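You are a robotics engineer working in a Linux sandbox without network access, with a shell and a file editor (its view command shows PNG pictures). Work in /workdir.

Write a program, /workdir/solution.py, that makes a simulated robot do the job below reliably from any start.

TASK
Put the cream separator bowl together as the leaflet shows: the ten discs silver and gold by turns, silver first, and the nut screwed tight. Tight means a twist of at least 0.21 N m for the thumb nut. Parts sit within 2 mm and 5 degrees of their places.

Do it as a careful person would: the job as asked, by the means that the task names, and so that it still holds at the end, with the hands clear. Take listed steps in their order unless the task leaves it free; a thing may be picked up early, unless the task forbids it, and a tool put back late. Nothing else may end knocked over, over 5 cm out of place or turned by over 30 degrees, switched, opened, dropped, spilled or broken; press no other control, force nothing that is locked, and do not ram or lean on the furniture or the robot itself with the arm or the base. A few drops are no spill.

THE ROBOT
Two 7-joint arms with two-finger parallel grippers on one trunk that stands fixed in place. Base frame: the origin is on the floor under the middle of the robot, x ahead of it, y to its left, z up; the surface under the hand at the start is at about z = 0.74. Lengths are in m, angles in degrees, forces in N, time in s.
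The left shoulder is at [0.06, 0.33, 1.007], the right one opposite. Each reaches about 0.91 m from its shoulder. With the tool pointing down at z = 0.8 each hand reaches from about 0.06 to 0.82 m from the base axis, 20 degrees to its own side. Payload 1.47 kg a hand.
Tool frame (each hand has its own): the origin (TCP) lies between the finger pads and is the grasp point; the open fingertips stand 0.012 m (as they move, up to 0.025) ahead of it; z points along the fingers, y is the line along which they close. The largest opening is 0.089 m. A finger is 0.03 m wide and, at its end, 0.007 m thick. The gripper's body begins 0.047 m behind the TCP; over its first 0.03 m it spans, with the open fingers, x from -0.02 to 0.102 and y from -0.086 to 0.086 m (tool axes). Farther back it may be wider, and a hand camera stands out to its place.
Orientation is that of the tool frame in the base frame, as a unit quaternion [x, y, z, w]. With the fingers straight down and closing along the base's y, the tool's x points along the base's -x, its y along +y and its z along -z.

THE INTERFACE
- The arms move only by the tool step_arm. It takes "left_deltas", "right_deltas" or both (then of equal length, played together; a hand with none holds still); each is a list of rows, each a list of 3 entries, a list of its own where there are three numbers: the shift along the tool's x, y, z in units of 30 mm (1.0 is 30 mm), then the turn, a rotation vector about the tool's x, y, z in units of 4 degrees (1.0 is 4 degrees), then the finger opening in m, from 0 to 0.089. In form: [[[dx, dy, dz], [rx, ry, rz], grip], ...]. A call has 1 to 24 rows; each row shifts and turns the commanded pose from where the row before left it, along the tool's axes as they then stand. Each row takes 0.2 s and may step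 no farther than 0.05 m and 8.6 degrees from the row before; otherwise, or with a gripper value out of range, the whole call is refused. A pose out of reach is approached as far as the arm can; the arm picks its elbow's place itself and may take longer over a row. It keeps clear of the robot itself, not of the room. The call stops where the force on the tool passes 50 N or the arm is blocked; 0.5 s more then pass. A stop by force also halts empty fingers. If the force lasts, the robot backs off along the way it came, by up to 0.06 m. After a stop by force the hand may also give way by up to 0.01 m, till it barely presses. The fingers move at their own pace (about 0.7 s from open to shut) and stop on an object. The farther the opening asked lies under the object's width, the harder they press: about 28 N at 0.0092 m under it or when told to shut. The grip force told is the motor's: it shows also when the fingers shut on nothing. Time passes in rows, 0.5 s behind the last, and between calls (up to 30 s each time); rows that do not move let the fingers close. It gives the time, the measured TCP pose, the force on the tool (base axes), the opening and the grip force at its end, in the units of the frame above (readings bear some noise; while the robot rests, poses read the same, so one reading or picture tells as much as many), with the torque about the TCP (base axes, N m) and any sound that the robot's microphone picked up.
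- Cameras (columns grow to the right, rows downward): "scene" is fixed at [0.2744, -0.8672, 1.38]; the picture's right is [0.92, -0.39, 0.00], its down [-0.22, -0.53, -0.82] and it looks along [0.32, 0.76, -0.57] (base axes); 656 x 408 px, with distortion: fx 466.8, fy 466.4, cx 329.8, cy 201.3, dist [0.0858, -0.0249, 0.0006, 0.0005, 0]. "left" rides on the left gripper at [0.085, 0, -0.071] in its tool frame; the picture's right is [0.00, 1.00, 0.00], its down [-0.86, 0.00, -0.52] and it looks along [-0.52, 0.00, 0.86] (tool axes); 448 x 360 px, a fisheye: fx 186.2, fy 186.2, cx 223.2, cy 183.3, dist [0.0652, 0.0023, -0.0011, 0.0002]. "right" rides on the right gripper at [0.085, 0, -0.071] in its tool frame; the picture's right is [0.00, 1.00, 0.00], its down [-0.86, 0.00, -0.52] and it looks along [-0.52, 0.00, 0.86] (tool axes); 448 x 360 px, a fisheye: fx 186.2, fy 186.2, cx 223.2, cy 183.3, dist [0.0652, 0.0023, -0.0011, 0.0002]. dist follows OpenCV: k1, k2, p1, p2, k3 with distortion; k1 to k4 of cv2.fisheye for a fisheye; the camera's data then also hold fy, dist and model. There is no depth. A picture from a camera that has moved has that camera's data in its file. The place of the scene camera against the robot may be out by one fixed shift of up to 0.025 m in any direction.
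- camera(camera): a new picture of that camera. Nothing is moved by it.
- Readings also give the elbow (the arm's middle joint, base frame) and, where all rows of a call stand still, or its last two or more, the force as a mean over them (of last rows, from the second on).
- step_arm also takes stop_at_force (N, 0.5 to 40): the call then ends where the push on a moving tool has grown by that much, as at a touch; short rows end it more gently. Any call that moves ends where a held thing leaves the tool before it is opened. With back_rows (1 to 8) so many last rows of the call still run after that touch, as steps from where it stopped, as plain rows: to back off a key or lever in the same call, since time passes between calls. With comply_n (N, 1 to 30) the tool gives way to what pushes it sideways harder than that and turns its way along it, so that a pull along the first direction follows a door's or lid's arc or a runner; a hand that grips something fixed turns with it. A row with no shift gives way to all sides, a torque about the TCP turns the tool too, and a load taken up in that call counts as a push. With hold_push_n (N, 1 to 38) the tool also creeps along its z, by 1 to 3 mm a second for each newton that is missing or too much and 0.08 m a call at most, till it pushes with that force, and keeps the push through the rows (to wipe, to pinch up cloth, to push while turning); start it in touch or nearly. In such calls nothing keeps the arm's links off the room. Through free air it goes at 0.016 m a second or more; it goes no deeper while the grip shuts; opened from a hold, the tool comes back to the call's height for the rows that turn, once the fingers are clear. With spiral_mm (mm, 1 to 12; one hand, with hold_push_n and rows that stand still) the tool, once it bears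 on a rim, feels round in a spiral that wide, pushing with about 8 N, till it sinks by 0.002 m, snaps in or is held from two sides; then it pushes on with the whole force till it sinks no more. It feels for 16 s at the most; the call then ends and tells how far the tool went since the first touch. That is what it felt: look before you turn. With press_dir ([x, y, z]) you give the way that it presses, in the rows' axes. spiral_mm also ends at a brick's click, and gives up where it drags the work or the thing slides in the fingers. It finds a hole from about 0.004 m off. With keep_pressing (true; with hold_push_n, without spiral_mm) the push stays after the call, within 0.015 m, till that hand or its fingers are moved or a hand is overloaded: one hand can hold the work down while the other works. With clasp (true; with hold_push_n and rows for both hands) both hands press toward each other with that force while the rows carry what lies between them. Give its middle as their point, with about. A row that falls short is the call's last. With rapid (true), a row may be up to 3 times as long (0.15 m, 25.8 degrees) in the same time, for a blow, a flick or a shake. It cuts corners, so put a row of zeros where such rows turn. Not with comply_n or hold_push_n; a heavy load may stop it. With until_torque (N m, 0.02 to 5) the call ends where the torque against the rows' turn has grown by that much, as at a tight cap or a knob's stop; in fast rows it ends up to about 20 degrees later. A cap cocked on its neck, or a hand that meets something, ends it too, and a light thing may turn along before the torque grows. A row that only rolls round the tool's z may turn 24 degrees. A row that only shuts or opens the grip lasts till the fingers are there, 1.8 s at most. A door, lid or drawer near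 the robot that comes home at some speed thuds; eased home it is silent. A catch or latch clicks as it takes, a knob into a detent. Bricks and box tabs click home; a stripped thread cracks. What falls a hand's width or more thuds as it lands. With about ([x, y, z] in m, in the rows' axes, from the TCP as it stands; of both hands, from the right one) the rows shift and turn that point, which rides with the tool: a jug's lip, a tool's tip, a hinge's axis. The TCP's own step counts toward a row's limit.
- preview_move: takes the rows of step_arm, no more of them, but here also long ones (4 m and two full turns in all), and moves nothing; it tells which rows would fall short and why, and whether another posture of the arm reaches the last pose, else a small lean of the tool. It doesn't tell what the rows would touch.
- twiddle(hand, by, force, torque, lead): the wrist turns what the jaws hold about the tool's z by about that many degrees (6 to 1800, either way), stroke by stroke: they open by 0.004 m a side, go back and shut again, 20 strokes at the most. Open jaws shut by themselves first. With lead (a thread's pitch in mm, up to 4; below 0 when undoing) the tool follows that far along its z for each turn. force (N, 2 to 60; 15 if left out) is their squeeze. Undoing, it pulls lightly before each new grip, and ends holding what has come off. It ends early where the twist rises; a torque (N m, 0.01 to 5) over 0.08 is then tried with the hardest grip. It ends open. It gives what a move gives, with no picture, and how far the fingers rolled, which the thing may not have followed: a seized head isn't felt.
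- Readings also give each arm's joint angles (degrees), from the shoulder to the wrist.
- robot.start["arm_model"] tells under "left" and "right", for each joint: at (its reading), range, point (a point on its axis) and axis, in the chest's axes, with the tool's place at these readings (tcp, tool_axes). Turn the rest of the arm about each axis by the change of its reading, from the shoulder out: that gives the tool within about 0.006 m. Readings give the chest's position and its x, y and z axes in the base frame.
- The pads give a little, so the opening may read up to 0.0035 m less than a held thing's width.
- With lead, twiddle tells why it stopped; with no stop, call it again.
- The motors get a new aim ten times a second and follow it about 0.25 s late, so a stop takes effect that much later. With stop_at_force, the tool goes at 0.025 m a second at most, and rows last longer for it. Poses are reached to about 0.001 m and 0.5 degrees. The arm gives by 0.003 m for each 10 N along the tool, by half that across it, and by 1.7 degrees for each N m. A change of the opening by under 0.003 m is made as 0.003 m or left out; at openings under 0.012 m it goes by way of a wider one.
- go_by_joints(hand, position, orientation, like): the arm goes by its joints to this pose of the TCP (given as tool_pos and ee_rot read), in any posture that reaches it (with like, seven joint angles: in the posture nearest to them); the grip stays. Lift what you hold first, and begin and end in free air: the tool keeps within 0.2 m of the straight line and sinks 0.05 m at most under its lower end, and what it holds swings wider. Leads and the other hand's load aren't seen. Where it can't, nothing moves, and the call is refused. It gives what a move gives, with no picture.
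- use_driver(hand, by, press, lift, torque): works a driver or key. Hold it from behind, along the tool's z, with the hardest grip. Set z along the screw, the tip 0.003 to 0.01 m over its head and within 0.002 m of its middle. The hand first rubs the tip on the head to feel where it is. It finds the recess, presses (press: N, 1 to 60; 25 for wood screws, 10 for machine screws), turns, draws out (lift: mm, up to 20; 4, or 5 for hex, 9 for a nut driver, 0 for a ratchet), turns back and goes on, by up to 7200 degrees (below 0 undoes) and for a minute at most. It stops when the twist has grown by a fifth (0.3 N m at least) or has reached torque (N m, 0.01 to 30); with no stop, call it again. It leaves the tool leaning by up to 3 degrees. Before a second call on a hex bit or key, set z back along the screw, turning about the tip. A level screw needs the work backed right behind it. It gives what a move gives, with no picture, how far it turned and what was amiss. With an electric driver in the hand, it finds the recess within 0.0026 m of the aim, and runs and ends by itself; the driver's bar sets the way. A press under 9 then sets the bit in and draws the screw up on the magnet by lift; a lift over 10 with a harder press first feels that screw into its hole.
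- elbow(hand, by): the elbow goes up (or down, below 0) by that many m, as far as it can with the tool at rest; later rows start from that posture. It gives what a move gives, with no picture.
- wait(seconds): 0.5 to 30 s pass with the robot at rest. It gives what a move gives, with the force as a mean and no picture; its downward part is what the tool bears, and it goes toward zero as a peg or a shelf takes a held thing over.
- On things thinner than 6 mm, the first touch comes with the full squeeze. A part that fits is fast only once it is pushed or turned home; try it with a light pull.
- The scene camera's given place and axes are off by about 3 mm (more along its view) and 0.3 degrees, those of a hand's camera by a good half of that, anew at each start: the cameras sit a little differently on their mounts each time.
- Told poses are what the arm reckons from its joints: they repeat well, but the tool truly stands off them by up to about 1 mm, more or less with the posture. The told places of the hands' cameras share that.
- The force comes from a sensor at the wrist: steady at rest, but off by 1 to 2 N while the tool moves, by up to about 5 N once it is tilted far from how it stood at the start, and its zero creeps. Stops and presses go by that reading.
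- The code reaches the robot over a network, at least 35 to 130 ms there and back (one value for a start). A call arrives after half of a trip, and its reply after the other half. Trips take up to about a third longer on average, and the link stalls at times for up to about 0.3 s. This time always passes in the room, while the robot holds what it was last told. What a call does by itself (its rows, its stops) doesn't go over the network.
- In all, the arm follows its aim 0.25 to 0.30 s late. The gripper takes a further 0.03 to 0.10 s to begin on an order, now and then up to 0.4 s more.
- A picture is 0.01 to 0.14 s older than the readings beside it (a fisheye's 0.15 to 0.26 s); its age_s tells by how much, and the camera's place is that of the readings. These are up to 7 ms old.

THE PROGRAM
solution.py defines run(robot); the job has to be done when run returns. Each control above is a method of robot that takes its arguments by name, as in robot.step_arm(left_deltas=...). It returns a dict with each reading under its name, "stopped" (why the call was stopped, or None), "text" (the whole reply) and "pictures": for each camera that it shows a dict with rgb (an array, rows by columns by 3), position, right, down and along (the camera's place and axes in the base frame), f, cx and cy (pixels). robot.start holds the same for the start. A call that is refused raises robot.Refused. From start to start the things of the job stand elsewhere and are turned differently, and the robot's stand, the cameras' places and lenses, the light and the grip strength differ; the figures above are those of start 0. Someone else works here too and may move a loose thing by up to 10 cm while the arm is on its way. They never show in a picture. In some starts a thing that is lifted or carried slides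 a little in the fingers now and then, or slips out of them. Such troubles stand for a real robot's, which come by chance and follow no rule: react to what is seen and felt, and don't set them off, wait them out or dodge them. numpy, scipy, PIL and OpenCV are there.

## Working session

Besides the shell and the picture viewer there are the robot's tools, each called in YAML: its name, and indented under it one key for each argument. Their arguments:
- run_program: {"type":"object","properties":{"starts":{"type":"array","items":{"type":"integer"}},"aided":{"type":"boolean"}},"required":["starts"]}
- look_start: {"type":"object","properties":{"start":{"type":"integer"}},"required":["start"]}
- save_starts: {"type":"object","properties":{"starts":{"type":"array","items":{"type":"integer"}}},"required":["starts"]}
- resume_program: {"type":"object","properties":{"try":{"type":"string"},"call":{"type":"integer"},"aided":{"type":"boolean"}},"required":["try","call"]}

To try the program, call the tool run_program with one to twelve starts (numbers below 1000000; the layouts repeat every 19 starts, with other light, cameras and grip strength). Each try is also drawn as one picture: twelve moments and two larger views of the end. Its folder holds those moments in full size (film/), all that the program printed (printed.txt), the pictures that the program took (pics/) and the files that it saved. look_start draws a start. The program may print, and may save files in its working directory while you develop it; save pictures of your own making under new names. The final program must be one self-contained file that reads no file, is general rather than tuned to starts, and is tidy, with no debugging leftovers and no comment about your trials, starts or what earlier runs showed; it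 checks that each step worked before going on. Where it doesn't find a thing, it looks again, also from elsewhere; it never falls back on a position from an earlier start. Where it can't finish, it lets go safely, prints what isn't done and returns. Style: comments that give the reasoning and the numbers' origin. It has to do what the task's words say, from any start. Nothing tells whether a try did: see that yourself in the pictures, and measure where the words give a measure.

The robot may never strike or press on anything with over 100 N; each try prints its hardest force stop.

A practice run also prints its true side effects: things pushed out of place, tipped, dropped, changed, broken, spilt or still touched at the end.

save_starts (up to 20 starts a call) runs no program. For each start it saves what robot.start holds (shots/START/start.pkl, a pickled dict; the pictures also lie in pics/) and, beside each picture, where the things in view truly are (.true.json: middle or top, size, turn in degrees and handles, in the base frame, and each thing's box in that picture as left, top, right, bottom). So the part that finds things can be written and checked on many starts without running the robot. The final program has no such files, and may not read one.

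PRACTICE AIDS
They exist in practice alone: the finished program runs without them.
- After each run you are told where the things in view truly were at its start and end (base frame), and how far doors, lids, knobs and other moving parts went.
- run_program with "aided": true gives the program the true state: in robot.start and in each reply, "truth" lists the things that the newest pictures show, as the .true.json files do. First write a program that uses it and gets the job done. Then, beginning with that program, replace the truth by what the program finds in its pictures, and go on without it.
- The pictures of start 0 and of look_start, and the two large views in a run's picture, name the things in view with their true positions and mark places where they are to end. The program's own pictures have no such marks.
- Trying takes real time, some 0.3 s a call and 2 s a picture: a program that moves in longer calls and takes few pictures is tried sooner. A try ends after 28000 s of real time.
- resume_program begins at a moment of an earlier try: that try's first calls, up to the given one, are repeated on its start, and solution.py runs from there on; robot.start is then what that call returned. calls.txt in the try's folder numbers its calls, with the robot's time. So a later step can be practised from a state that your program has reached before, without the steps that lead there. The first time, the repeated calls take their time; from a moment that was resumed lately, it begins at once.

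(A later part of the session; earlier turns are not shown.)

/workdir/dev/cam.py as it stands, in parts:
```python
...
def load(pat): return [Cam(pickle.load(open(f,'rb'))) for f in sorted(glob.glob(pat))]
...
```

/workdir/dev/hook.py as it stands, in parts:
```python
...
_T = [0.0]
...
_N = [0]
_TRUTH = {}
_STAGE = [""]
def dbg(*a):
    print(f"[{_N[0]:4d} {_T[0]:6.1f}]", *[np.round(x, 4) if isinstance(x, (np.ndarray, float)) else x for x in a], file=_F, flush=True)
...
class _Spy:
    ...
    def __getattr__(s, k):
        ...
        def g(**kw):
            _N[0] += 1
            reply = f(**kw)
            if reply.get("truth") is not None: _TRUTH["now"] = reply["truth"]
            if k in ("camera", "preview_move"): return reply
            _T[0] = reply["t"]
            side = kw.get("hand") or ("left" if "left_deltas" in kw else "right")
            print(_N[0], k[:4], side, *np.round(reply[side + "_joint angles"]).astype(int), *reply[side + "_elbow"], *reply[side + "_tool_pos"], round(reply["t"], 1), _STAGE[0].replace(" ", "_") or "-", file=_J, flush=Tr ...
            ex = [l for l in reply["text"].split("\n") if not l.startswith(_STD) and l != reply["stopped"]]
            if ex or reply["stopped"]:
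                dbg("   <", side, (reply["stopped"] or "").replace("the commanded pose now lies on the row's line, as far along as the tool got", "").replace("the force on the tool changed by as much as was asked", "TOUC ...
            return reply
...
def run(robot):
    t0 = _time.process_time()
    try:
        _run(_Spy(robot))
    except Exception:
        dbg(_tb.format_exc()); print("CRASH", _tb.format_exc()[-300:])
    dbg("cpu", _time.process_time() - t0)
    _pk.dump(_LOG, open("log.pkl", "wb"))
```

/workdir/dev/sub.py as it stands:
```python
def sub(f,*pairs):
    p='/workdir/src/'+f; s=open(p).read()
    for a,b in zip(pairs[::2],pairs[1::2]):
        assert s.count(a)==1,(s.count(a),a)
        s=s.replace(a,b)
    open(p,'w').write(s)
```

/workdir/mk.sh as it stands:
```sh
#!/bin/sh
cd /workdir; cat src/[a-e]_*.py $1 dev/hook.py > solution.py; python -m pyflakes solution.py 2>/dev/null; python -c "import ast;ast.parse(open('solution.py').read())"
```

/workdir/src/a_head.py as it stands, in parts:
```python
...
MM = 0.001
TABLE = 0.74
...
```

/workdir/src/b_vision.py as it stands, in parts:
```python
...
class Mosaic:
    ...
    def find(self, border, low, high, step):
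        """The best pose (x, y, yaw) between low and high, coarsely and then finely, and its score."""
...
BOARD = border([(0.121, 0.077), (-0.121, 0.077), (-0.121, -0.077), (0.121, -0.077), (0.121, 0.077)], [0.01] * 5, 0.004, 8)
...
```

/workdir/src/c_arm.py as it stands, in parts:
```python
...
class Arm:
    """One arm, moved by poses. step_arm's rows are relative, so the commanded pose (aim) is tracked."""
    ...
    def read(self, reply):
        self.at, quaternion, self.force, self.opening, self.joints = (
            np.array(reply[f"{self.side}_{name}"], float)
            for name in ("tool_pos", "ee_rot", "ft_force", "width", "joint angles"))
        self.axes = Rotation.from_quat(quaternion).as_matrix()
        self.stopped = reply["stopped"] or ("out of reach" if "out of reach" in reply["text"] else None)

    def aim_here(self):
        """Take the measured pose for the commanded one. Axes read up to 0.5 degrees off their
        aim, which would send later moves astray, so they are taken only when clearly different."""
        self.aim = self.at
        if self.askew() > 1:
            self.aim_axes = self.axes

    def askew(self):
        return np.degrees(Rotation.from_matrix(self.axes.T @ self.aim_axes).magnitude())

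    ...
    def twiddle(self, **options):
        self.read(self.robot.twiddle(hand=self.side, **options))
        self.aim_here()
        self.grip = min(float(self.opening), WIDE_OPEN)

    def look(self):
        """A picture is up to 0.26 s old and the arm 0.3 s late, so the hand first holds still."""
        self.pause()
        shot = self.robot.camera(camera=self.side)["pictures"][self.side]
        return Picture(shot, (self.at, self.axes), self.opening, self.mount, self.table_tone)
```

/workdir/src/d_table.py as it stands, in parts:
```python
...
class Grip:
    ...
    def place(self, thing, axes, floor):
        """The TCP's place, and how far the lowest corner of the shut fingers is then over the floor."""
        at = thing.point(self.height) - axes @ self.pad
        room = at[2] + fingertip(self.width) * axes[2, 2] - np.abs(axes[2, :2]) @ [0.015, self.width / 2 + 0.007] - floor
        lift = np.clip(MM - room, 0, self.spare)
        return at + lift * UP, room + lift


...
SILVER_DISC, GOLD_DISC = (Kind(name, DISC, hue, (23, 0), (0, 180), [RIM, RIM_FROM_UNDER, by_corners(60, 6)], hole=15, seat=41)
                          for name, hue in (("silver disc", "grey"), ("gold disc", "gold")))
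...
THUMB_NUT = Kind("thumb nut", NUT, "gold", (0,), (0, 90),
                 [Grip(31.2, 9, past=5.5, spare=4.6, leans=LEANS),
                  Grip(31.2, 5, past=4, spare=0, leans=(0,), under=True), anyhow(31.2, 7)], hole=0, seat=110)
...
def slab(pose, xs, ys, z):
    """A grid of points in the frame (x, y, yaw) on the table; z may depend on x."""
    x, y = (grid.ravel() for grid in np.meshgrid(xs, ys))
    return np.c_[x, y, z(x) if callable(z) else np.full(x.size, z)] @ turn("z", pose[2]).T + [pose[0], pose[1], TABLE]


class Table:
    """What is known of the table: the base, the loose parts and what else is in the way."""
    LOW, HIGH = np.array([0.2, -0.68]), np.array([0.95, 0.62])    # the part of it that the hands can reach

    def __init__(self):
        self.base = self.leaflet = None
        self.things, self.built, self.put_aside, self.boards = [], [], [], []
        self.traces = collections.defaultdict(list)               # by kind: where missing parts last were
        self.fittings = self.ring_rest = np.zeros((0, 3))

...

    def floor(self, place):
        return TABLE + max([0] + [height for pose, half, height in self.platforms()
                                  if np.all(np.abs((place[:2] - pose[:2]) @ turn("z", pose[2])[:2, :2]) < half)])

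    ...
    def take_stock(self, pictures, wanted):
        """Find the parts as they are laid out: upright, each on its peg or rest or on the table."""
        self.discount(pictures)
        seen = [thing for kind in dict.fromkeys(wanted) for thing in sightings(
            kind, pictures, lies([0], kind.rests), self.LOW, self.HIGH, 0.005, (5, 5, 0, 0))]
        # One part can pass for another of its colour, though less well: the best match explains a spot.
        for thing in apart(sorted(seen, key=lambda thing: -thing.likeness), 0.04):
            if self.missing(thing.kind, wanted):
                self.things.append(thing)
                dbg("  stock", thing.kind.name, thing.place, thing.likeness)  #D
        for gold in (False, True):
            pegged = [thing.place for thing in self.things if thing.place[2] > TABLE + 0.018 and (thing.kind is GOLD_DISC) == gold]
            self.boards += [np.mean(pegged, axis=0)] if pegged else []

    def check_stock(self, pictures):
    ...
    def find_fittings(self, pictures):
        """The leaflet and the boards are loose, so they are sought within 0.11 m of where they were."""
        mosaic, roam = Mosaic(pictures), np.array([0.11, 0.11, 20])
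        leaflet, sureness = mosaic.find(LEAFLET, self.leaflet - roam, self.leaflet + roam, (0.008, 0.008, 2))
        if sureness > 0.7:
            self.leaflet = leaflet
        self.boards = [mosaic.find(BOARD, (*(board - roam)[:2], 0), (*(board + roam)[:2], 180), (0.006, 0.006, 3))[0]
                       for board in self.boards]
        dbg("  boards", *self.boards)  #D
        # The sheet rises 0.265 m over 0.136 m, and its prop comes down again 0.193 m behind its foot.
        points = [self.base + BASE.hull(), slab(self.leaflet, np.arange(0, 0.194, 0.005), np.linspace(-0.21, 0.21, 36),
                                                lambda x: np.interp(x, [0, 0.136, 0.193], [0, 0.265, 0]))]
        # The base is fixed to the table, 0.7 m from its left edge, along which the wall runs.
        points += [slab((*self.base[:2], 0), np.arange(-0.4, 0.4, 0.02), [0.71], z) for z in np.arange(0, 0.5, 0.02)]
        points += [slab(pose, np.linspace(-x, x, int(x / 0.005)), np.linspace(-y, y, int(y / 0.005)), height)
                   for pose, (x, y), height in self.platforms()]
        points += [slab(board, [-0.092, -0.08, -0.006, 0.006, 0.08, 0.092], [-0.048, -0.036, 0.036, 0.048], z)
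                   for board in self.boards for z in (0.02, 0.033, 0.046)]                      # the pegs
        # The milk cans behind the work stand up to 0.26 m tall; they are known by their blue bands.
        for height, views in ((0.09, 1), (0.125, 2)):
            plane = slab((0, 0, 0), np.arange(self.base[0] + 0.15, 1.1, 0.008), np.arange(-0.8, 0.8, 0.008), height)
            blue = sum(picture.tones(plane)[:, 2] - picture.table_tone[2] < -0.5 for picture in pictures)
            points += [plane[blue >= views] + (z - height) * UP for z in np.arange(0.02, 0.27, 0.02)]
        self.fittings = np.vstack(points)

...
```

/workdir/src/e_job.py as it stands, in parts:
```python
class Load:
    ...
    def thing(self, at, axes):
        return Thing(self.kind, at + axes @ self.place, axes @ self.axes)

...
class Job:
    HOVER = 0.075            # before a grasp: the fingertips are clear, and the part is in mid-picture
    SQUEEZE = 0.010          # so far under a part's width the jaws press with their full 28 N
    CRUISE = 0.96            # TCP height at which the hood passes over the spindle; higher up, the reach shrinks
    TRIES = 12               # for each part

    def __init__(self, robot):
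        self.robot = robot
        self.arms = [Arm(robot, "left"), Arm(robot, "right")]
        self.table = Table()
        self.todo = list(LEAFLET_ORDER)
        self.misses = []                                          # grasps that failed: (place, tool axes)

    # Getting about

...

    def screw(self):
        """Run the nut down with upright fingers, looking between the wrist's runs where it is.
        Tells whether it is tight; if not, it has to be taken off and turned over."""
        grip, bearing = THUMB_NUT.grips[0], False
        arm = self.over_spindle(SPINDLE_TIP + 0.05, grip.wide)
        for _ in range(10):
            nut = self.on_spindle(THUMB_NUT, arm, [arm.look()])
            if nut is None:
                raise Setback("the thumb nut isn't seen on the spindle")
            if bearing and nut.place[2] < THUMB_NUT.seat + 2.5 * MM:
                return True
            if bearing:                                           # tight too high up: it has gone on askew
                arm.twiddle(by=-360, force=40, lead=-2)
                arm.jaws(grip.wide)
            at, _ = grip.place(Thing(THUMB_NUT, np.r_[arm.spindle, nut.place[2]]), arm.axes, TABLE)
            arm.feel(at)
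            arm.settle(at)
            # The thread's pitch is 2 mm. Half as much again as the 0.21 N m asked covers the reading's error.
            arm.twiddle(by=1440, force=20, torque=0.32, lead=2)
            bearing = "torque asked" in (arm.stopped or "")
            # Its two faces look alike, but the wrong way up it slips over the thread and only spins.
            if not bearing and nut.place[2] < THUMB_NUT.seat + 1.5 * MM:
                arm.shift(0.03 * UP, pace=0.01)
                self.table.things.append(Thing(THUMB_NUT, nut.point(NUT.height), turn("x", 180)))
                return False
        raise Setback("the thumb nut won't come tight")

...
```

resume_program:
  try: "039_start72"
  call: 745

```text
start 72: the program ran to its end; ended at 1297 s after 40 calls; force stops 0; side effects: none; picture: runs/040_start72/film.png
truly, at the start (base frame, m): rubber ring middle [0.697, -0.077, 0.757], turned -107.0 degrees; disc carrier middle [0.774, 0.048, 0.769], turned 178.0 degrees; silver disc middle [0.569, 0.296, 0.771], turned -88.0 degrees; gold disc middle [0.504, -0.225, 0.771], turned -108.0 degrees; silver disc middle [0.571, 0.21, 0.771], turned -88.0 degrees; gold disc middle [0.478, -0.307, 0.771], turned -108.0 degrees; silver disc middle [0.573, 0.124, 0.771], turned -88.0 degrees; gold disc middle [0.452, -0.389, 0.771], turned -108.0 degrees; silver disc middle [0.653, 0.299, 0.771], turned -88.0 degrees; gold disc middle [0.584, -0.251, 0.771], turned -108.0 degrees; silver disc middle [0.655, 0.213, 0.771], turned -88.0 degrees; gold disc middle [0.558, -0.333, 0.771], turned -108.0 degrees; necked disc middle [0.657, 0.127, 0.777], turned -88.0 degrees; bowl hood middle [0.718, -0.214, 0.775], turned -49.0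 degrees; thumb nut middle [0.695, -0.366, 0.747], turned 40.0 degrees; peg board middle [0.518, -0.32, 0.763], turned -108.0 degrees
truly, at the end (base frame, m): rubber ring middle [0.56, -0.049, 0.777], turned -104.0 degrees; disc carrier middle [0.56, -0.05, 0.807], turned 178.0 degrees; silver disc middle [0.56, -0.05, 0.807], turned -89.0 degrees; gold disc middle [0.56, -0.05, 0.792], turned -110.0 degrees; silver disc middle [0.56, -0.05, 0.795], turned -89.0 degrees; gold disc middle [0.56, -0.05, 0.804], turned -108.0 degrees; silver disc middle [0.56, -0.05, 0.789], turned -88.0 degrees; gold disc middle [0.561, -0.05, 0.816], turned -110.0 degrees; silver disc middle [0.56, -0.051, 0.813], turned -87.0 degrees; gold disc middle [0.56, -0.05, 0.798], turned -108.0 degrees; silver disc middle [0.56, -0.05, 0.801], turned -89.0 degrees; gold disc middle [0.56, -0.05, 0.81], turned -109.0 degrees; necked disc middle [0.561, -0.051, 0.825], turned -89.0 degrees; bowl hood middle [0.561, -0.05, 0.814], turned -50.0 degrees; thumb nut middle [0.56, -0.05, 0.857], turned 36.0 degrees; ring rest middle [0.697, -0.077, 0.748], turned -107.0 degrees
[0.5, 0.4, 0.6] w 0.0315 gf 20.6 j7 -70.2 None
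1258.7 tq [-0.09, 0.03, 0.28] F [0.3, 0.5, 0.4] w 0.0315 gf 20.4 j7 -69.8 None
1259.5 tq [-0.04, 0.05, 0.26] F [0.0, 0.2, 0.7] w 0.0315 gf 20.7 j7 -68.8 None
1260.4 tq [-0.02, 0.05, 0.26] F [0.1, -0.1, 0.7] w 0.0315 gf 21.1 j7 -67.7 None
1261.3 tq [0.03, -0.11, 0.15] F [0.0, -0.3, 0.4] w 0.0315 gf 21.1 j7 -66.5 None
1262.1 tq [-0.03, 0.03, 0.23] F [0.3, 0.2, 0.3] w 0.0315 gf 21.4 j7 -65.7 None
1263.0 tq [-0.01, -0.1, 0.19] F [0.0, 0.2, 0.5] w 0.0318 gf 21.0 j7 -64.6 None
1264.5 tq [-0.02, 0.19, 0.12] F [0.6, 0.1, 0.8] w 0.0318 gf 20.9 j7 -56.9 None
1265.9 tq [-0.03, 0.0, 0.0] F [0.5, 0.3, 0.8] w 0.0311 gf 20.5 j7 -49.5 None
1267.4 tq [0.1, 0.07, 0.29] F [1.9, 1.2, 0.3] w 0.0311 gf 21.1 j7 -42.2 None
1268.9 tq [0.01, 0.05, 0.19] F [0.1, 0.3, 0.9] w 0.0318 gf 20.9 j7 -34.4 None
1270.3 tq [-0.01, 0.13, 0.01] F [0.1, 0.3, 0.6] w 0.0315 gf 21.2 j7 -26.6 None
1271.8 tq [-0.07, -0.11, 0.03] F [-0.3, 0.3, 0.7] w 0.0311 gf 19.7 j7 -19.0 None
1273.3 tq [0.04, 0.1, 0.03] F [-0.1, 0.0, 1.0] w 0.0311 gf 19.6 j7 -18.9 None
1274.3 tq [-0.05, 0.0, -0.01] F [0.0, 0.3, 0.5] w 0.0465 gf 0.1 j7 -18.9 None
1276.6 tq [-0.06, 0.09, -0.03] F [0.5, 0.4, 0.7] w 0.0465 gf 0.0 j7 -75.6 None
1277.9 tq [-0.17, 0.23, -0.08] F [1.1, 0.6, 0.8] w 0.0311 gf 20.9 j7 -75.5 None
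1278.9 tq [0.13, -0.16, -0.1] F [0.8, 0.5, 0.6] w 0.0311 gf 21.0 j7 -75.4 None
1279.8 tq [-0.02, 0.08, 0.17] F [0.9, 0.3, 0.4] w 0.0308 gf 21.0 j7 -74.8 None
1280.7 tq [0.01, -0.14, 0.16] F [-0.4, 0.3, 0.8] w 0.0308 gf 21.1 j7 -73.7 None
1281.5 tq [-0.02, 0.11, 0.29] F [0.4, 0.1, 0.8] w 0.0308 gf 20.8 j7 -73.2 None
1282.4 tq [0.05, 0.0, 0.41] F [0.7, -0.4, 0.4] w 0.0311 gf 20.6 j7 -72.6 None
1283.3 tq [-0.04, 0.12, 0.32] F [0.0, 0.1, 0.8] w 0.0311 gf 20.3 j7 -71.5 None
1284.2 tq [-0.04, 0.13, 0.29] F [-1.5, 2.1, 0.9] w 0.0311 gf 20.8 j7 -70.7 None
1285.6 tq [0.0, 0.12, 0.19] F [-0.6, -0.5, 0.8] w 0.0318 gf 20.7 j7 -62.8 None
1287.1 tq [0.0, 0.06, 0.07] F [0.6, 0.6, 0.5] w 0.0315 gf 20.7 j7 -55.1 None
1288.5 tq [-0.07, 0.01, -0.04] F [0.1, 0.7, 0.6] w 0.0311 gf 20.5 j7 -47.3 None
1290.0 tq [-0.11, -0.11, 0.27] F [0.1, 0.5, 0.5] w 0.0315 gf 20.4 j7 -40.0 None
1291.5 tq [-0.02, 0.02, 0.18] F [0.2, 0.0, 0.7] w 0.0318 gf 21.0 j7 -32.5 None
1293.0 tq [0.01, -0.01, 0.07] F [-0.3, -0.5, 0.7] w 0.0315 gf 21.4 j7 -24.8 None
1294.4 tq [-0.03, -0.1, -0.01] F [-0.4, -0.5, 0.6] w 0.0315 gf 21.4 j7 -24.6 None
1295.5 tq [0.01, 0.03, -0.02] F [0.1, -0.2, 0.5] w 0.0473 gf 0.0 j7 -24.6 None
```

```bash
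cd /workdir && head -12 runs/040_start72/printed.txt; ls runs/040_start72/pics; grep -n "NUT" src/b_vision.py
```

```text
start [ 0.5603 -0.0518  0.8788] [ 39.8  24.8 -12.8  99.7   7.6  56.  154.7] [-0.07, 0.05, -0.02]
['fingers rolled: 604.0', 'strokes: 11'] it turns too hard, or the strokes slip, at about 0.38 N m 1253.4 [16.3, 24.9, 14.7, 99.8, -6.7, 55.8, -13.2]
1254.2 tq [-0.04, 0.06, -0.03] F [0.3, 0.2, 0.8] w 0.0479 gf 0.0 j7 -13.2 None
1255.7 tq [-0.06, 0.04, -0.02] F [0.2, 0.3, 0.6] w 0.0479 gf 0.0 j7 -70.1 None
1256.7 tq [-0.04, 0.06, -0.04] F [1.2, 0.8, 0.5] w 0.0315 gf 20.3 j7 -70.1 None
1257.8 tq [-0.03, -0.13, 0.07] F [0.5, 0.4, 0.6] w 0.0315 gf 20.6 j7 -70.2 None
1258.7 tq [-0.09, 0.03, 0.28] F [0.3, 0.5, 0.4] w 0.0315 gf 20.4 j7 -69.8 None
1259.5 tq [-0.04, 0.05, 0.26] F [0.0, 0.2, 0.7] w 0.0315 gf 20.7 j7 -68.8 None
1260.4 tq [-0.02, 0.05, 0.26] F [0.1, -0.1, 0.7] w 0.0315 gf 21.1 j7 -67.7 None
1261.3 tq [0.03, -0.11, 0.15] F [0.0, -0.3, 0.4] w 0.0315 gf 21.1 j7 -66.5 None
1262.1 tq [-0.03, 0.03, 0.23] F [0.3, 0.2, 0.3] w 0.0315 gf 21.4 j7 -65.7 None
1263.0 tq [-0.01, -0.1, 0.19] F [0.0, 0.2, 0.5] w 0.0318 gf 21.0 j7 -64.6 None
823_right.json
823_right.png
842_right.json
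842_right.png
83:NUT = Shape(section=[(15.6, 0), (15.6, 14), (6, 14), (6, 0)],
```

```bash
cd /workdir && cat > dev/x.py <<'E'
def run(robot):
    arm = Arm(robot, "right"); arm.grip = float(arm.opening)
    def nut():
        arm.look()
        t = [t for t in _TRUTH["now"] if t["name"] == "thumb nut"][0]
        return t
    print(nut())
    def tw(**o):
        r = robot.twiddle(hand="right", **o)
        arm.read(r); arm.aim_here(); arm.grip = float(arm.opening)
        t = nut()
        print(o, [l for l in r["text"].split("\n") if not l.startswith(_STD)], round(r["t"]), "NUT", t["centre"][2], t.get("turn"), t.get("yaw"))
    for tq in (0.06, 0.1, 0.15, 0.2, 0.23, 0.26, 0.29, 0.32, 0.35):
        tw(by=360, force=20, lead=2, torque=tq)
E
./mk.sh dev/x.py
```

```text
(no output)
```

resume_program:
  try: "039_start72"
  call: 745
  aided: true

```text
start 72: the program ran to its end; ended at 1371 s after 29 calls; force stops 0; side effects: none; picture: runs/041_start72/film.png
truly, at the start (base frame, m): rubber ring middle [0.697, -0.077, 0.757], turned -107.0 degrees; disc carrier middle [0.774, 0.048, 0.769], turned 178.0 degrees; silver disc middle [0.569, 0.296, 0.771], turned -88.0 degrees; gold disc middle [0.504, -0.225, 0.771], turned -108.0 degrees; silver disc middle [0.571, 0.21, 0.771], turned -88.0 degrees; gold disc middle [0.478, -0.307, 0.771], turned -108.0 degrees; silver disc middle [0.573, 0.124, 0.771], turned -88.0 degrees; gold disc middle [0.452, -0.389, 0.771], turned -108.0 degrees; silver disc middle [0.653, 0.299, 0.771], turned -88.0 degrees; gold disc middle [0.584, -0.251, 0.771], turned -108.0 degrees; silver disc middle [0.655, 0.213, 0.771], turned -88.0 degrees; gold disc middle [0.558, -0.333, 0.771], turned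 -108.0 degrees; necked disc middle [0.657, 0.127, 0.777], turned -88.0 degrees; bowl hood middle [0.718, -0.214, 0.775], turned -49.0 degrees; thumb nut middle [0.695, -0.366, 0.747], turned 40.0 degrees; peg board middle [0.518, -0.32, 0.763], turned -108.0 degrees
truly, at the end (base frame, m): bowl hood middle [0.561, -0.05, 0.814], turned -50.0 degrees; thumb nut middle [0.56, -0.05, 0.857], turned 36.0 degrees; ring rest middle [0.697, -0.077, 0.748], turned -107.0 degrees; peg board middle [0.613, 0.212, 0.763], turned -88.0 degrees; peg board middle [0.518, -0.32, 0.763], turned -108.0 degrees; leaflet middle [0.938, -0.079, 0.873], turned -89.0 degrees
{'name': 'thumb nut', 'centre': [0.56, -0.05, 0.858], 'size': [0.032, 0.032, 0.014], 'yaw': -126.0, 'tilt': 0, 'foot_top_z': [0.851, 0.865]}
{'by': 360, 'force': 20, 'lead': 2, 'torque': 0.06} ['fingers rolled: 182.0', 'strokes: 4'] 1198 NUT 0.857 None 41.0
{'by': 360, 'force': 20, 'lead': 2, 'torque': 0.1} ['fingers rolled: 1.0', 'strokes: 2'] 1211 NUT 0.857 None 39.0
{'by': 360, 'force': 20, 'lead': 2, 'torque': 0.15} ['fingers rolled: 1.0', 'strokes: 2'] 1224 NUT 0.857 None 37.0
{'by': 360, 'force': 20, 'lead': 2, 'torque': 0.2} ['fingers rolled: 0.0', 'strokes: 2'] 1238 NUT 0.857 None 37.0
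{'by': 360, 'force': 20, 'lead': 2, 'torque': 0.23} ['fingers rolled: 1.0', 'strokes: 2'] 1250 NUT 0.857 None 37.0
{'by': 360, 'force': 20, 'lead': 2, 'torque': 0.26} ['fingers rolled: 1.0', 'strokes: 2'] 1264 NUT 0.857 None 37.0
{'by': 360, 'force': 20, 'lead': 2, 'torque': 0.29} ['fingers rolled: 209.0', 'strokes: 4'] 1295 NUT 0.857 None 37.0
{'by': 360, 'force': 20, 'lead': 2, 'torque': 0.32} ['fingers rolled: 360.0', 'strokes: 4'] 1328 NUT 0.857 None 36.0
{'by': 360, 'force': 20, 'lead': 2, 'torque': 0.35} ['fingers rolled: 360.0', 'strokes: 5'] 1370 NUT 0.857 None 36.0
```

```bash
cd /workdir && cut -c1-220 runs/041_start72/log.txt; grep -h "grip 0" runs/039_start72/log.txt | head -3; python - <<'E'
import pickle,glob
for f in sorted(glob.glob('shots/*/start.pkl'))[:2]:
    s=pickle.load(open(f,'rb')); print(f,[k for k in s.keys()])
E
```

```text
[   3 1198.2]    < right the twist at the wrist rose to the torque asked for ['fingers rolled: 182.0', 'strokes: 4'] [0.5592, -0.0512, 0.8785] [0.2, 0.3, 0.3] 0.0483
[   6 1211.3]    < right the twist at the wrist rose to the torque asked for ['fingers rolled: 1.0', 'strokes: 2'] [0.5596, -0.0509, 0.8785] [0.1, -0.3, 0.9] 0.0476
[   9 1224.5]    < right the twist at the wrist rose to the torque asked for ['fingers rolled: 1.0', 'strokes: 2'] [0.5597, -0.0509, 0.8785] [0.1, -0.2, 0.8] 0.0476
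[  12 1237.5]    < right the twist at the wrist rose to the torque asked for ['fingers rolled: 0.0', 'strokes: 2'] [0.5598, -0.0508, 0.8785] [0.5, 0.3, 0.7] 0.0476
[  15 1250.5]    < right the twist at the wrist rose to the torque asked for ['fingers rolled: 1.0', 'strokes: 2'] [0.5597, -0.0508, 0.8786] [-0.1, -0.1, 0.7] 0.0476
[  18 1263.5]    < right the twist at the wrist rose to the torque asked for ['fingers rolled: 1.0', 'strokes: 2'] [0.5597, -0.0508, 0.8786] [-0.1, 0.1, 0.7] 0.0476
[  21 1294.7]    < right the twist at the wrist rose to the torque asked for ['fingers rolled: 209.0', 'strokes: 4'] [0.5601, -0.0512, 0.8782] [0.4, 0.1, 0.8] 0.0469
[  24 1327.7]    < right  ['fingers rolled: 360.0', 'strokes: 4'] [0.5599, -0.0501, 0.8768] [0.2, -0.3, 0.6] 0.0476
[  27 1369.6]    < right  ['fingers rolled: 360.0', 'strokes: 5'] [0.5591, -0.0516, 0.8762] [0.0, 0.3, 0.6] 0.0476
[  29 1370.5] cpu 0.4913
[ 111  211.8]   grip 0.0063 [-0.3  0.3 -1.4]
[ 165  292.2]   grip 0.0206 [-0.7  0.   0.4]
[ 203  344.9]   grip 0.0595 [0.  0.3 0.3]
shots/0/start.pkl ['stopped', 'text', 't', 'left_tool_pos', 'left_ee_rot', 'left_ft_force', 'left_ft_torque', 'left_width', 'left_gripper_force', 'left_joint angles', 'left_elbow', 'right_tool_pos', 'right_ee_rot', 'right_ft_force', 'right_ft_torque', 'right_width', 'right_gripper_force', 'right_joint angles', 'right_elbow', 'chest position', 'chest axes', 'pictures', 'arm_model']
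shots/1/start.pkl ['stopped', 'text', 't', 'left_tool_pos', 'left_ee_rot', 'left_ft_force', 'left_ft_torque', 'left_width', 'left_gripper_force', 'left_joint angles', 'left_elbow', 'right_tool_pos', 'right_ee_rot', 'right_ft_force', 'right_ft_torque', 'right_width', 'right_gripper_force', 'right_joint angles', 'right_elbow', 'chest position', 'chest axes', 'pictures', 'arm_model']
```

```bash
cd /workdir && python - <<'E'
exec(open('dev/sub.py').read())
sub('e_job.py', '''    def screw(self):
        """Run the nut down with upright fingers, looking between the wrist's runs where it is.
        Tells whether it is tight; if not, it has to be taken off and turned over."""
        grip, bearing = THUMB_NUT.grips[0], False
''', '''    def twist(self, arm):
        """Turn the nut, whose pitch is 2 mm, and give the highest twist that it was felt to stand.
        0.12 N m shows that it bears; 0.25 is the 0.21 asked and the reading's error; 0.32 is to spare,
        and more than a weak grip of 21 N passes on before the pads slip."""
        stood = 0.0
        for by, torque in ((1440, 0.12), (120, self.TIGHT), (60, 0.32)):
            arm.twiddle(by=by, force=20, torque=torque, lead=2)
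            if "torque asked" not in (arm.stopped or ""):
                break
            stood = torque
        dbg("  stood", stood)  #D
        return stood

    def screw(self):
        """Run the nut down with upright fingers, looking between the wrist's runs where it is.
        Tells whether it is tight; if not, it has to be taken off and turned over."""
        grip, twist = THUMB_NUT.grips[0], 0.0
''', '''            if bearing and nut.place[2] < THUMB_NUT.seat + 2.5 * MM:
                return True
            if bearing:                                           # tight too high up: it has gone on askew
''', '''            if twist >= self.TIGHT:
                if nut.place[2] < THUMB_NUT.seat + 2.5 * MM:
                    return True
                # Tight too high up: it has gone on askew.
''', '''            # The thread's pitch is 2 mm. Half as much again as the 0.21 N m asked covers the reading's error.
            arm.twiddle(by=1440, force=20, torque=0.32, lead=2)
            bearing = "torque asked" in (arm.stopped or "")
''', '''            twist = self.twist(arm)
''', '''            if not bearing and nut.place[2] < THUMB_NUT.seat + 1.5 * MM:''', '''            if not twist and nut.place[2] < THUMB_NUT.seat + 1.5 * MM:''',
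'''    TRIES = 12               # for each part
''', '''    TRIES = 12               # for each part
    TIGHT = 0.25             # N m
''')
E
cat dev/sub.py; grep -n -B12 -A14 "out of reach" runs/039_start76/log.txt | cut -c1-220 | head -60
```

```text
def sub(f,*pairs):
    p='/workdir/src/'+f; s=open(p).read()
    for a,b in zip(pairs[::2],pairs[1::2]):
        assert s.count(a)==1,(s.count(a),a)
        s=s.replace(a,b)
    open(p,'w').write(s)
156-[ 549  760.1] PART bowl hood
157-[ 549  760.1]   plan the bowl hood right yaw 105 slant 8  cost 0.37
158-[ 555  770.1]   spot bowl hood [ 0.7369 -0.4559  0.74  ] moved [0.1 0.6 0. ] 0.6795 [-0.3  -0.12 -0.1 ] None
159-[ 563  777.4]   spot bowl hood [ 0.7365 -0.4557  0.74  ] moved [-0.4  0.3  0. ] 0.7162 [-0.19 -0.14 -0.12] None
160-[ 569  782.8]   grip 0.0367 [ 0.2 -0.3 -0.2]
161-[ 570  784.4]   lifted 0.0367 [ 0.1 -0.1 -2. ]
162-[ 570  784.4]   plan the spindle right yaw 105 slant 8  cost 0.0
163-[ 574  792.1]   held [ 0.  -0.7 -0.3] tilt [0.1 0.2 0. ] 0.7474 0.0367  None
164-[ 580  803.5]    < right stopped in row 9 (right hand): TOUCH;  [] [0.5098, -0.0968, 0.8639] [-0.4, -0.2, -0.5] 0.0367
165-[ 580  803.5]   down True foot-seat 0.3 [-0.4 -0.2 -0.5] 0.0367 None
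166-[ 583  805.3]   seated bowl hood True [ 0.7 -0.8 -0.9] [-0.1  1.5] 0.6842 [-0.19 -0.13 -0.13] None
167-[ 584  806.8] PART thumb nut
168:[ 584  806.8] !! Setback the thumb nut is out of reach
169-[ 599  825.8]    lag left [-1.4 -0.6 -2.5] 0.2935 [ 41.9  21.3   7.7  79.4  -2.8  79.8 149.5]
170-[ 624  851.8]   boards [  0.5818   0.1298 102.2283] [ 0.4879 -0.3659 70.725 ]
171-[ 624  851.8]   plan the thumb nut right yaw 75 slant 0  cost 0.22
172-[ 628  859.2]   spot thumb nut [ 0.6443 -0.3223  0.74  ] moved [0.1 0.6 0. ] 0.7303 [0.52 0.03 0.59] None
173-[ 637  867.6]   spot thumb nut [ 0.6444 -0.3218  0.74  ] moved [0.  0.5 0. ] 0.8119 [0.44 0.05 0.58] None
174-[ 643  872.8]   grip 0.032 [ 0.  -0.4  0. ]
175-[ 644  874.4]   lifted 0.032 [ 0.  -0.2 -1.1]
176-[ 644  874.4]   plan the spindle right yaw 75 slant 0  cost 0.0
177-[ 648  880.3]   held [ 0.6 -0.4 -0.4] tilt [0.5 0.6 0. ] 0.7576 0.032  None
178-[ 655  887.5]   SPIRAL -2.4
179-[ 656  894.7]    < right stopped in row 4 (right hand): it sank and bears again, or is held from two sides; the commanded pose is now the measured one ['the right tool went since the first touch: [-0.0003, 0.0, -0.00
180-[ 657  896.0]    < right stopped in row 3 (right hand): TOUCH;  [] [0.5102, -0.0987, 0.8881] [0.4, 0.0, 0.0] 0.032
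181-[ 657  896.0]   down True foot-seat 9.9 [0.4 0.  0. ] 0.032 None
182-[ 660  897.9]   seated thumb nut True [-0.3 -0.  10.8] [-0.7 -0.1] 0.7774 [0.02 0.08 0.69] None
```

```bash
cd /workdir && grep -E "stock|boards|landm" runs/039_start76/log.txt | cut -c1-200; grep -h "stock thumb" runs/0[23]*/log.txt | awk '{print $(NF-1)}' | sort | uniq -c | sort -k2 | tr '\n' ';'
```

```text
[  34   44.8] landmarks 0.4537 [ 0.508 -0.098  0.74 ] [ 0.7186 -0.1224 -0.7475] 0.9986
[  70  122.7]   stock gold disc [ 0.4207 -0.4336  0.763 ] 0.8243
[  70  122.7]   stock silver disc [0.605  0.2225 0.763 ] 0.8151
[  70  122.7]   stock gold disc [ 0.4488 -0.3524  0.763 ] 0.8082
[  70  122.7]   stock gold disc [ 0.4768 -0.2712  0.763 ] 0.803
[  70  122.7]   stock silver disc [0.523  0.2042 0.763 ] 0.7562
[  70  122.7]   stock thumb nut [ 0.6442 -0.3229  0.74  ] 0.7502
[  70  122.7]   stock gold disc [ 0.5284 -0.3801  0.763 ] 0.7379
[  70  122.7]   stock disc carrier [0.8027 0.1473 0.74  ] 0.7262
[  70  122.7]   stock silver disc [0.5417 0.1201 0.763 ] 0.7243
[  70  122.7]   stock gold disc [ 0.5565 -0.299   0.763 ] 0.7218
[  70  122.7]   stock rubber ring [ 0.6493 -0.1349  0.756 ] 0.7133
[  70  122.7]   stock silver disc [0.6237 0.1386 0.763 ] 0.6993
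[  70  122.7]   stock necked disc [0.6423 0.0543 0.761 ] 0.6497
[  70  122.7]   stock silver disc [0.5604 0.0362 0.763 ] 0.6458
[  70  122.7]   stock bowl hood [ 0.7368 -0.4565  0.74  ] 0.636
[  70  122.7]   boards [  0.5825   0.129  102.25  ] [ 0.5497 -0.3855 71.    ]
[ 624  851.8]   boards [  0.5818   0.1298 102.2283] [ 0.4879 -0.3659 70.725 ]
      1 0.7375];      1 0.7376];      1 0.7377];      2 0.7378];      5 0.7381];      2 0.7383];      2 0.7384];      4 0.7385];      3 0.7386];      2 0.7388];      2 0.7389];      2 0.7391];      2 0.7392];     47 ];
```

```bash
cd /workdir && cat > dev/boards.py <<'E'
import glob,re,numpy as np
num=r'-?\d+\.?\d*(?:e-?\d+)?'
for f in sorted(glob.glob('runs/0[23]*/log.txt')):
    P=[];B=[]
    for l in open(f):
        if ' stock ' in l and 'disc' in l and 'carrier' not in l:
            v=[float(x) for x in re.findall(num,l.split(']',1)[1])]
            if v[2]>0.758:P.append(v[:2])
        if ' boards ' in l:
            v=[float(x) for x in re.findall(num,l.split(']',1)[1])]
            B.append(np.array(v).reshape(-1,3))
    if not P or not B: continue
    out=[]
    for b in B:
        pegs=[]
        for x,y,a in b:
            c,s=np.cos(np.radians(a)),np.sin(np.radians(a))
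            pegs+=[(x+c*u-s*v,y+s*u+c*v) for u in(-.086,0,.086) for v in(-.042,.042)]
        d=np.linalg.norm(np.array(P)[:,None]-np.array(pegs),axis=2).min(1)
        out.append(round(d.max()*1000))
    print(f.split('/')[1][-7:],len(P),out,end=' | ')
E
python dev/boards.py; echo; grep -n -A42 "^class Mosaic" src/b_vision.py; grep -n -B1 -A6 "^BOARD\|^RAILS\|^LEAFLET" src/b_vision.py
```

```text
start40 11 [2, 1] | start41 11 [2] | start45 11 [3, 1] | start46 11 [2] | start48 11 [1] | start49 11 [51] | start50 11 [3] | start46 11 [2, 2, 2, 2, 2, 2, 3, 3, 2, 2, 2, 2, 2] | start49 11 [50, 50, 50, 50, 50, 52, 50, 49, 52, 4, 53] | start41 11 [3] | start41 11 [3] | 
311:class Mosaic:
312-    """The pictures laid together on level planes; things show sharp on the plane they lie in."""
313-    LOW, CELL, SIZE = np.array([0.15, -0.8]), 0.002, (500, 800)
314-
315-    def __init__(self, pictures):
316-        self.pictures, self.planes = pictures, {}
317-
318-    def plane(self, z):
319-        """Log brightness, which marks paper and pale wood; not a number where nothing was seen."""
320-        if z not in self.planes:
321-            points = np.dstack([self.LOW + self.CELL * np.moveaxis(np.indices(self.SIZE), 0, 2), np.full(self.SIZE, z)])
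322-            total = weights = 0
323-            for picture in self.pictures:
324-                pixels = picture.project(points)
325-                weight = picture.read(picture.free, pixels) / np.sum((points - picture.eye) ** 2, axis=2) ** 4
326-                total = total + weight * (np.log(picture.read(picture.channels, pixels)[..., 0] + 10) - picture.table_tone[0])
327-                weights = weights + weight
328-            self.planes[z] = (total / np.where(weights > 0, weights, np.nan)).astype(np.float32)
329-        return self.planes[z]
330-
331-    def contrast(self, border, poses):
332-        """For each pose (x, y, yaw): how much of a border is brighter inside than outside."""
333-        cos, sin = np.cos(np.radians(poses[:, 2])), np.sin(np.radians(poses[:, 2]))
334-        total = np.zeros(len(poses))
335-        for inner, outer, height in border:
336-            inside, outside = (Picture.read(self.plane(TABLE + height), (np.c_[
337-                poses[:, 1] + sin * x + cos * y, poses[:, 0] + cos * x - sin * y] - self.LOW[::-1]) / self.CELL)
338-                for x, y in (inner, outer))
339-            total += np.nan_to_num(np.tanh((inside - outside) / 0.2))
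340-        return total / len(border)
341-
342-    def find(self, border, low, high, step):
343-        """The best pose (x, y, yaw) between low and high, coarsely and then finely, and its score."""
344-        step = np.array(step)
345-        for _ in range(2):
346-            poses = np.stack(np.meshgrid(*map(np.arange, low, high + step / 2, step)), axis=-1).reshape(-1, 3)
347-            score = self.contrast(border, poses)
348-            best = poses[score.argmax()]
349-            low, high, step = best - 2 * step, best + 2 * step, step / 4
350-        # The best score is a plateau as wide as the gap between the samples: take its middle.
351-        return poses[score > score.max() - 0.03].mean(axis=0), score.max()
352-
353-
365-# x pointing away from the robot. Only its lower part stands against the darker table.
366:LEAFLET = border([(0.046, 0.21), (0, 0.21), (0, 0), (0, -0.21), (0.046, -0.21)], [0.09, 0, 0, 0, 0.09], 0.006, 6)
367:BOARD = border([(0.121, 0.077), (-0.121, 0.077), (-0.121, -0.077), (0.121, -0.077), (0.121, 0.077)], [0.01] * 5, 0.004, 8)
368:RAILS = (border([(0.04, 0.02), (-0.04, 0.02)], [0.016] * 2, 0.003, 12)
369-         + border([(-0.04, -0.02), (0.04, -0.02)], [0.016] * 2, 0.003, 12))
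370-
371-Traceback (most recent call last):
  File "/workdir/dev/boards.py", line 11, in <module>
    B.append(np.array(v).reshape(-1,3))
             ~~~~~~~~~~~~~~~~~~~^^^^^^
ValueError: cannot reshape array of size 7 into shape (3)
```

```bash
cd /workdir && sed -i 's/B.append(np.array(v).reshape(-1,3))/B+=[np.array(v).reshape(-1,3)] if len(v)==6 else []/' dev/boards.py && python dev/boards.py
```

```text
start40 11 [2, 1] | start41 11 [2] | start45 11 [3, 1] | start46 11 [2] | start48 11 [1] | start49 11 [51] | start50 11 [3] | start46 11 [2, 2, 2, 2, 2, 2, 3, 3, 2, 2, 2, 2, 2] | start49 11 [50, 50, 50, 50, 50, 52, 50, 49, 52, 4, 53] | start41 11 [3] | start41 11 [3] | start52 11 [2, 2, 2, 1, 1, 1, 1, 1] | start53 11 [4, 3, 3, 1] | start54 11 [2, 2, 2, 2, 2, 2, 2, 2] | start55 11 [2] | start56 11 [2, 2, 2, 1, 1] | start57 11 [2, 2, 3, 2, 2, 1] | start58 11 [3, 3, 3, 2, 3, 2, 2, 2, 1, 1] | start59 11 [3, 2, 2, 2, 2, 2, 2, 2, 3, 2, 2] | start59 11 [3, 2, 2, 2, 1] | start60 11 [3, 1, 1] | start61 11 [3, 3, 3, 3, 3, 1, 1, 1, 2, 1] | start62 11 [3, 3, 3, 1, 1] | start63 11 [4, 2, 2, 3, 1, 1, 2, 4] | start64 11 [2, 3] | start66 11 [3, 3, 2, 2, 3, 3, 2, 3, 2, 2, 3, 2, 2, 3, 2] | start68 11 [4, 4, 3, 1, 1, 1, 2, 1, 2, 2, 2, 1, 2, 1, 2, 1] | start66 11 [3] | start66 11 [2, 3, 3, 2, 2, 2] | start69 11 [5, 3, 2, 6, 5, 5, 3, 3, 3, 3, 3] | start71 11 [2, 3, 3, 3, 1, 1] | start72 11 [3, 1] | start73 11 [3, 3] | start74 11 [3, 2] | start75 11 [3] | start76 11 [64, 2] | start77 11 [4] | start78 11 [3] | start79 11 [4, 2] | 
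```

```bash
cd /workdir && python - <<'E'
exec(open('dev/sub.py').read())
sub('d_table.py', '''class Table:
    """What is known''', '''def pegs(board):
    """Where the six pegs of a board at (x, y, yaw) stand."""
    return slab(board, (-0.086, 0, 0.086), (-0.042, 0.042), 0.0)[:, :2]


def board_under(places):
    """The pose of the board that has its pegs at these places."""
    poses = [np.r_[places[0] - peg, yaw] for yaw in range(180) for peg in pegs((0, 0, yaw))]
    return min(poses, key=lambda pose: np.linalg.norm(np.array(places)[:, None] - pegs(pose), axis=2).min(axis=1).sum())


class Table:
    """What is known''',
'''            pegged = [thing.place for thing in self.things if thing.place[2] > TABLE + 0.018 and (thing.kind is GOLD_DISC) == gold]
            self.boards += [np.mean(pegged, axis=0)] if pegged else []
''', '''            places = [thing.place[:2] for thing in self.pegged() if (thing.kind is GOLD_DISC) == gold]
            self.boards += [board_under(places)] if places else []
''',
'''    def floor(self, place):''', '''    def pegged(self):
        return [thing for thing in self.things if thing.place[2] > TABLE + 0.018 and not thing.stray]

    def floor(self, place):''',
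'''        """The leaflet and the boards are loose, so they are sought within 0.11 m of where they were."""
''', '''        """The leaflet and the boards are loose, so they are sought within 0.11 m of where they were;
        a board can't have moved as long as a disc on it hasn't."""
''',
'''        self.boards = [mosaic.find(BOARD, (*(board - roam)[:2], 0), (*(board + roam)[:2], 180), (0.006, 0.006, 3))[0]
                       for board in self.boards]
''', '''        for i, board in enumerate(self.boards):
            if not any(np.linalg.norm(pegs(board) - thing.place[:2], axis=1).min() < 0.01 for thing in self.pegged()):
                self.boards[i], _ = mosaic.find(BOARD, (*(board - roam)[:2], 0), (*(board + roam)[:2], 180), (0.006, 0.006, 3))
''',
'''        points += [slab(board, [-0.092, -0.08, -0.006, 0.006, 0.08, 0.092], [-0.048, -0.036, 0.036, 0.048], z)
                   for board in self.boards for z in (0.02, 0.033, 0.046)]                      # the pegs
''', '''        points += [slab((*peg, board[2]), (-0.006, 0.006), (-0.006, 0.006), z)
                   for board in self.boards for peg in pegs(board) for z in (0.02, 0.033, 0.046)]
''')
E
cat > /tmp/t.py <<'E'
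import glob,re,numpy as np,time
src="".join(open(f).read() for f in sorted(glob.glob('src/[a-e]_*.py')))
dbg=lambda *a:None
exec(src)
num=r'-?\d+\.?\d*(?:e-?\d+)?'
for f in sorted(glob.glob('runs/03[5-9]*/log.txt')):
    P={True:[],False:[]}
    for l in open(f):
        if ' stock ' in l and 'disc' in l and 'carrier' not in l:
            v=[float(x) for x in re.findall(num,l.split(']',1)[1])]
            if v[2]>0.758:P['gold' in l].append(np.array(v[:2]))
    t=time.time()
    for p in P.values():
        if p:
            b=board_under(p); print(b.round(3), (np.linalg.norm(np.array(p)[:,None]-pegs(b),axis=2).min(1).max()*1000).round(1), end=' ')
    print(round(time.time()-t,2))
E
python /tmp/t.py
```

```text
[ 0.508 -0.23  81.   ] 1.2 [ 0.47   0.267 90.   ] 0.5 0.11
[ 0.535 -0.307 68.   ] 1.6 [  0.566   0.172 106.   ] 1.1 0.11
[  0.52   -0.245 101.   ] 0.5 [ 0.623  0.226 72.   ] 1.4 0.11
[ 0.477 -0.246 70.   ] 0.6 [ 0.468  0.222 85.   ] 0.5 0.11
[ 0.572 -0.279 88.   ] 0.6 [  0.573   0.194 108.   ] 0.3 0.11
[ 0.553 -0.238 85.   ] 0.4 [  0.574   0.248 100.   ] 0.4 0.11
[ 0.521 -0.318 82.   ] 1.1 [ 0.5    0.136 98.   ] 1.4 0.11
[ 0.642 -0.195 87.   ] 0.6 [ 0.673  0.266 95.   ] 0.6 0.11
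[ 0.521 -0.318 82.   ] 0.9 [ 0.5    0.136 98.   ] 1.3 0.11
[ 0.521 -0.318 82.   ] 1.1 [ 0.5    0.136 98.   ] 1.4 0.11
[  0.523  -0.363 104.   ] 0.7 [  0.684   0.136 114.   ] 1.3 0.11
[ 0.488 -0.413 78.   ] 1.3 [6.03e-01 5.80e-02 8.90e+01] 1.4 0.11
[ 0.449 -0.268 92.   ] 0.7 [ 0.434  0.205 97.   ] 0.4 0.11
[ 0.518 -0.321 72.   ] 0.7 [ 0.615  0.211 92.   ] 1.6 0.11
[ 0.529 -0.319 82.   ] 1.3 [ 0.493  0.209 63.   ] 1.2 0.11
[ 0.589 -0.253 89.   ] 0.7 [  0.618   0.241 106.   ] 0.9 0.11
[ 0.512 -0.219 77.   ] 1.5 [ 0.622  0.257 85.   ] 1.5 0.11
[ 0.488 -0.366 71.   ] 0.8 [  0.583   0.129 103.   ] 1.5 0.11
[ 0.492 -0.312 56.   ] 0.8 [  0.56    0.187 104.   ] 1.5 0.11
[ 0.507 -0.229 81.   ] 1.0 [ 0.468  0.269 90.   ] 0.5 0.11
[ 0.537 -0.308 67.   ] 1.5 [  0.569   0.174 107.   ] 1.0 0.12
```

```bash
cd /workdir && python - <<'E'
p='dev/hook.py'; s=open(p).read()
s=s.replace('''            _T[0] = reply["t"]
''','''            _T[0] = reply["t"]
            for h in ("left", "right"): _GF[h] = max(_GF.get(h, 0), reply[h + "_gripper_force"])
''').replace('_TRUTH = {}\n','_TRUTH = {}\n_GF = {}\n').replace('''    dbg("cpu",''','''    dbg("gripforce", _GF)
    dbg("cpu",''')
open(p,'w').write(s)
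E
./mk.sh; cat dev/anom.py
```

```text
"""print only the unusual lines of run logs"""
import sys,re,numpy as np
for d in sys.argv[1:]:
    L=open(d+'/log.txt').read().split('\n'); print('==',d.split('/')[-1],L[-2][:30],open(d+'/printed.txt').read().strip().split('\n')[-1][:40]); cur='';prev=''
    for l in L:
        show=False
        if '] PART' in l: cur=l; continue
        if any(k in l for k in('SLID','tight','Trace','Error','False','!!','examine','offered','MAKESHIFT','under')): show=True
        if 'False' in l and 'seated' in l and 'ABSENT' not in prev and 'plan' not in prev: show=False
        m=re.search(r'TRUE d=\[([^\]]*)\] tilt=(\d+)',l)
        if m:
            v=np.array(m.group(1).split(),float)
            if ('held' in l or 'spot' in l) and np.abs(v).max()>3.6: show=True
        m=re.search(r'moved \[([^\]]*)\]',l)
        if m and np.abs(np.array(m.group(1).split(),float)).max()>4: show=True
        m=re.search(r'cost ([\d.]+)',l)
        if m and float(m.group(1))>5: show=True
        if '   <' in l and not('TOUCH' in l and "[]" in l) and 'fingers rolled' not in l and 'spiral' not in l and 'thud' not in l and not re.search(r"(left|right) +(TOUCH[^[]*)?\['stops so far",l): show=True
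        if show:
            if cur: print(re.sub(r' +',' ',cur)[:70]); cur=''
            l=re.sub(r'(\d\.\d{3})\d+',r'\1',l); l=re.sub(r'^\[ *(\d+) +[\d.]+\]',r'\1',l)
            print(re.sub(r' +',' ',l)[:150])
        prev=l
```

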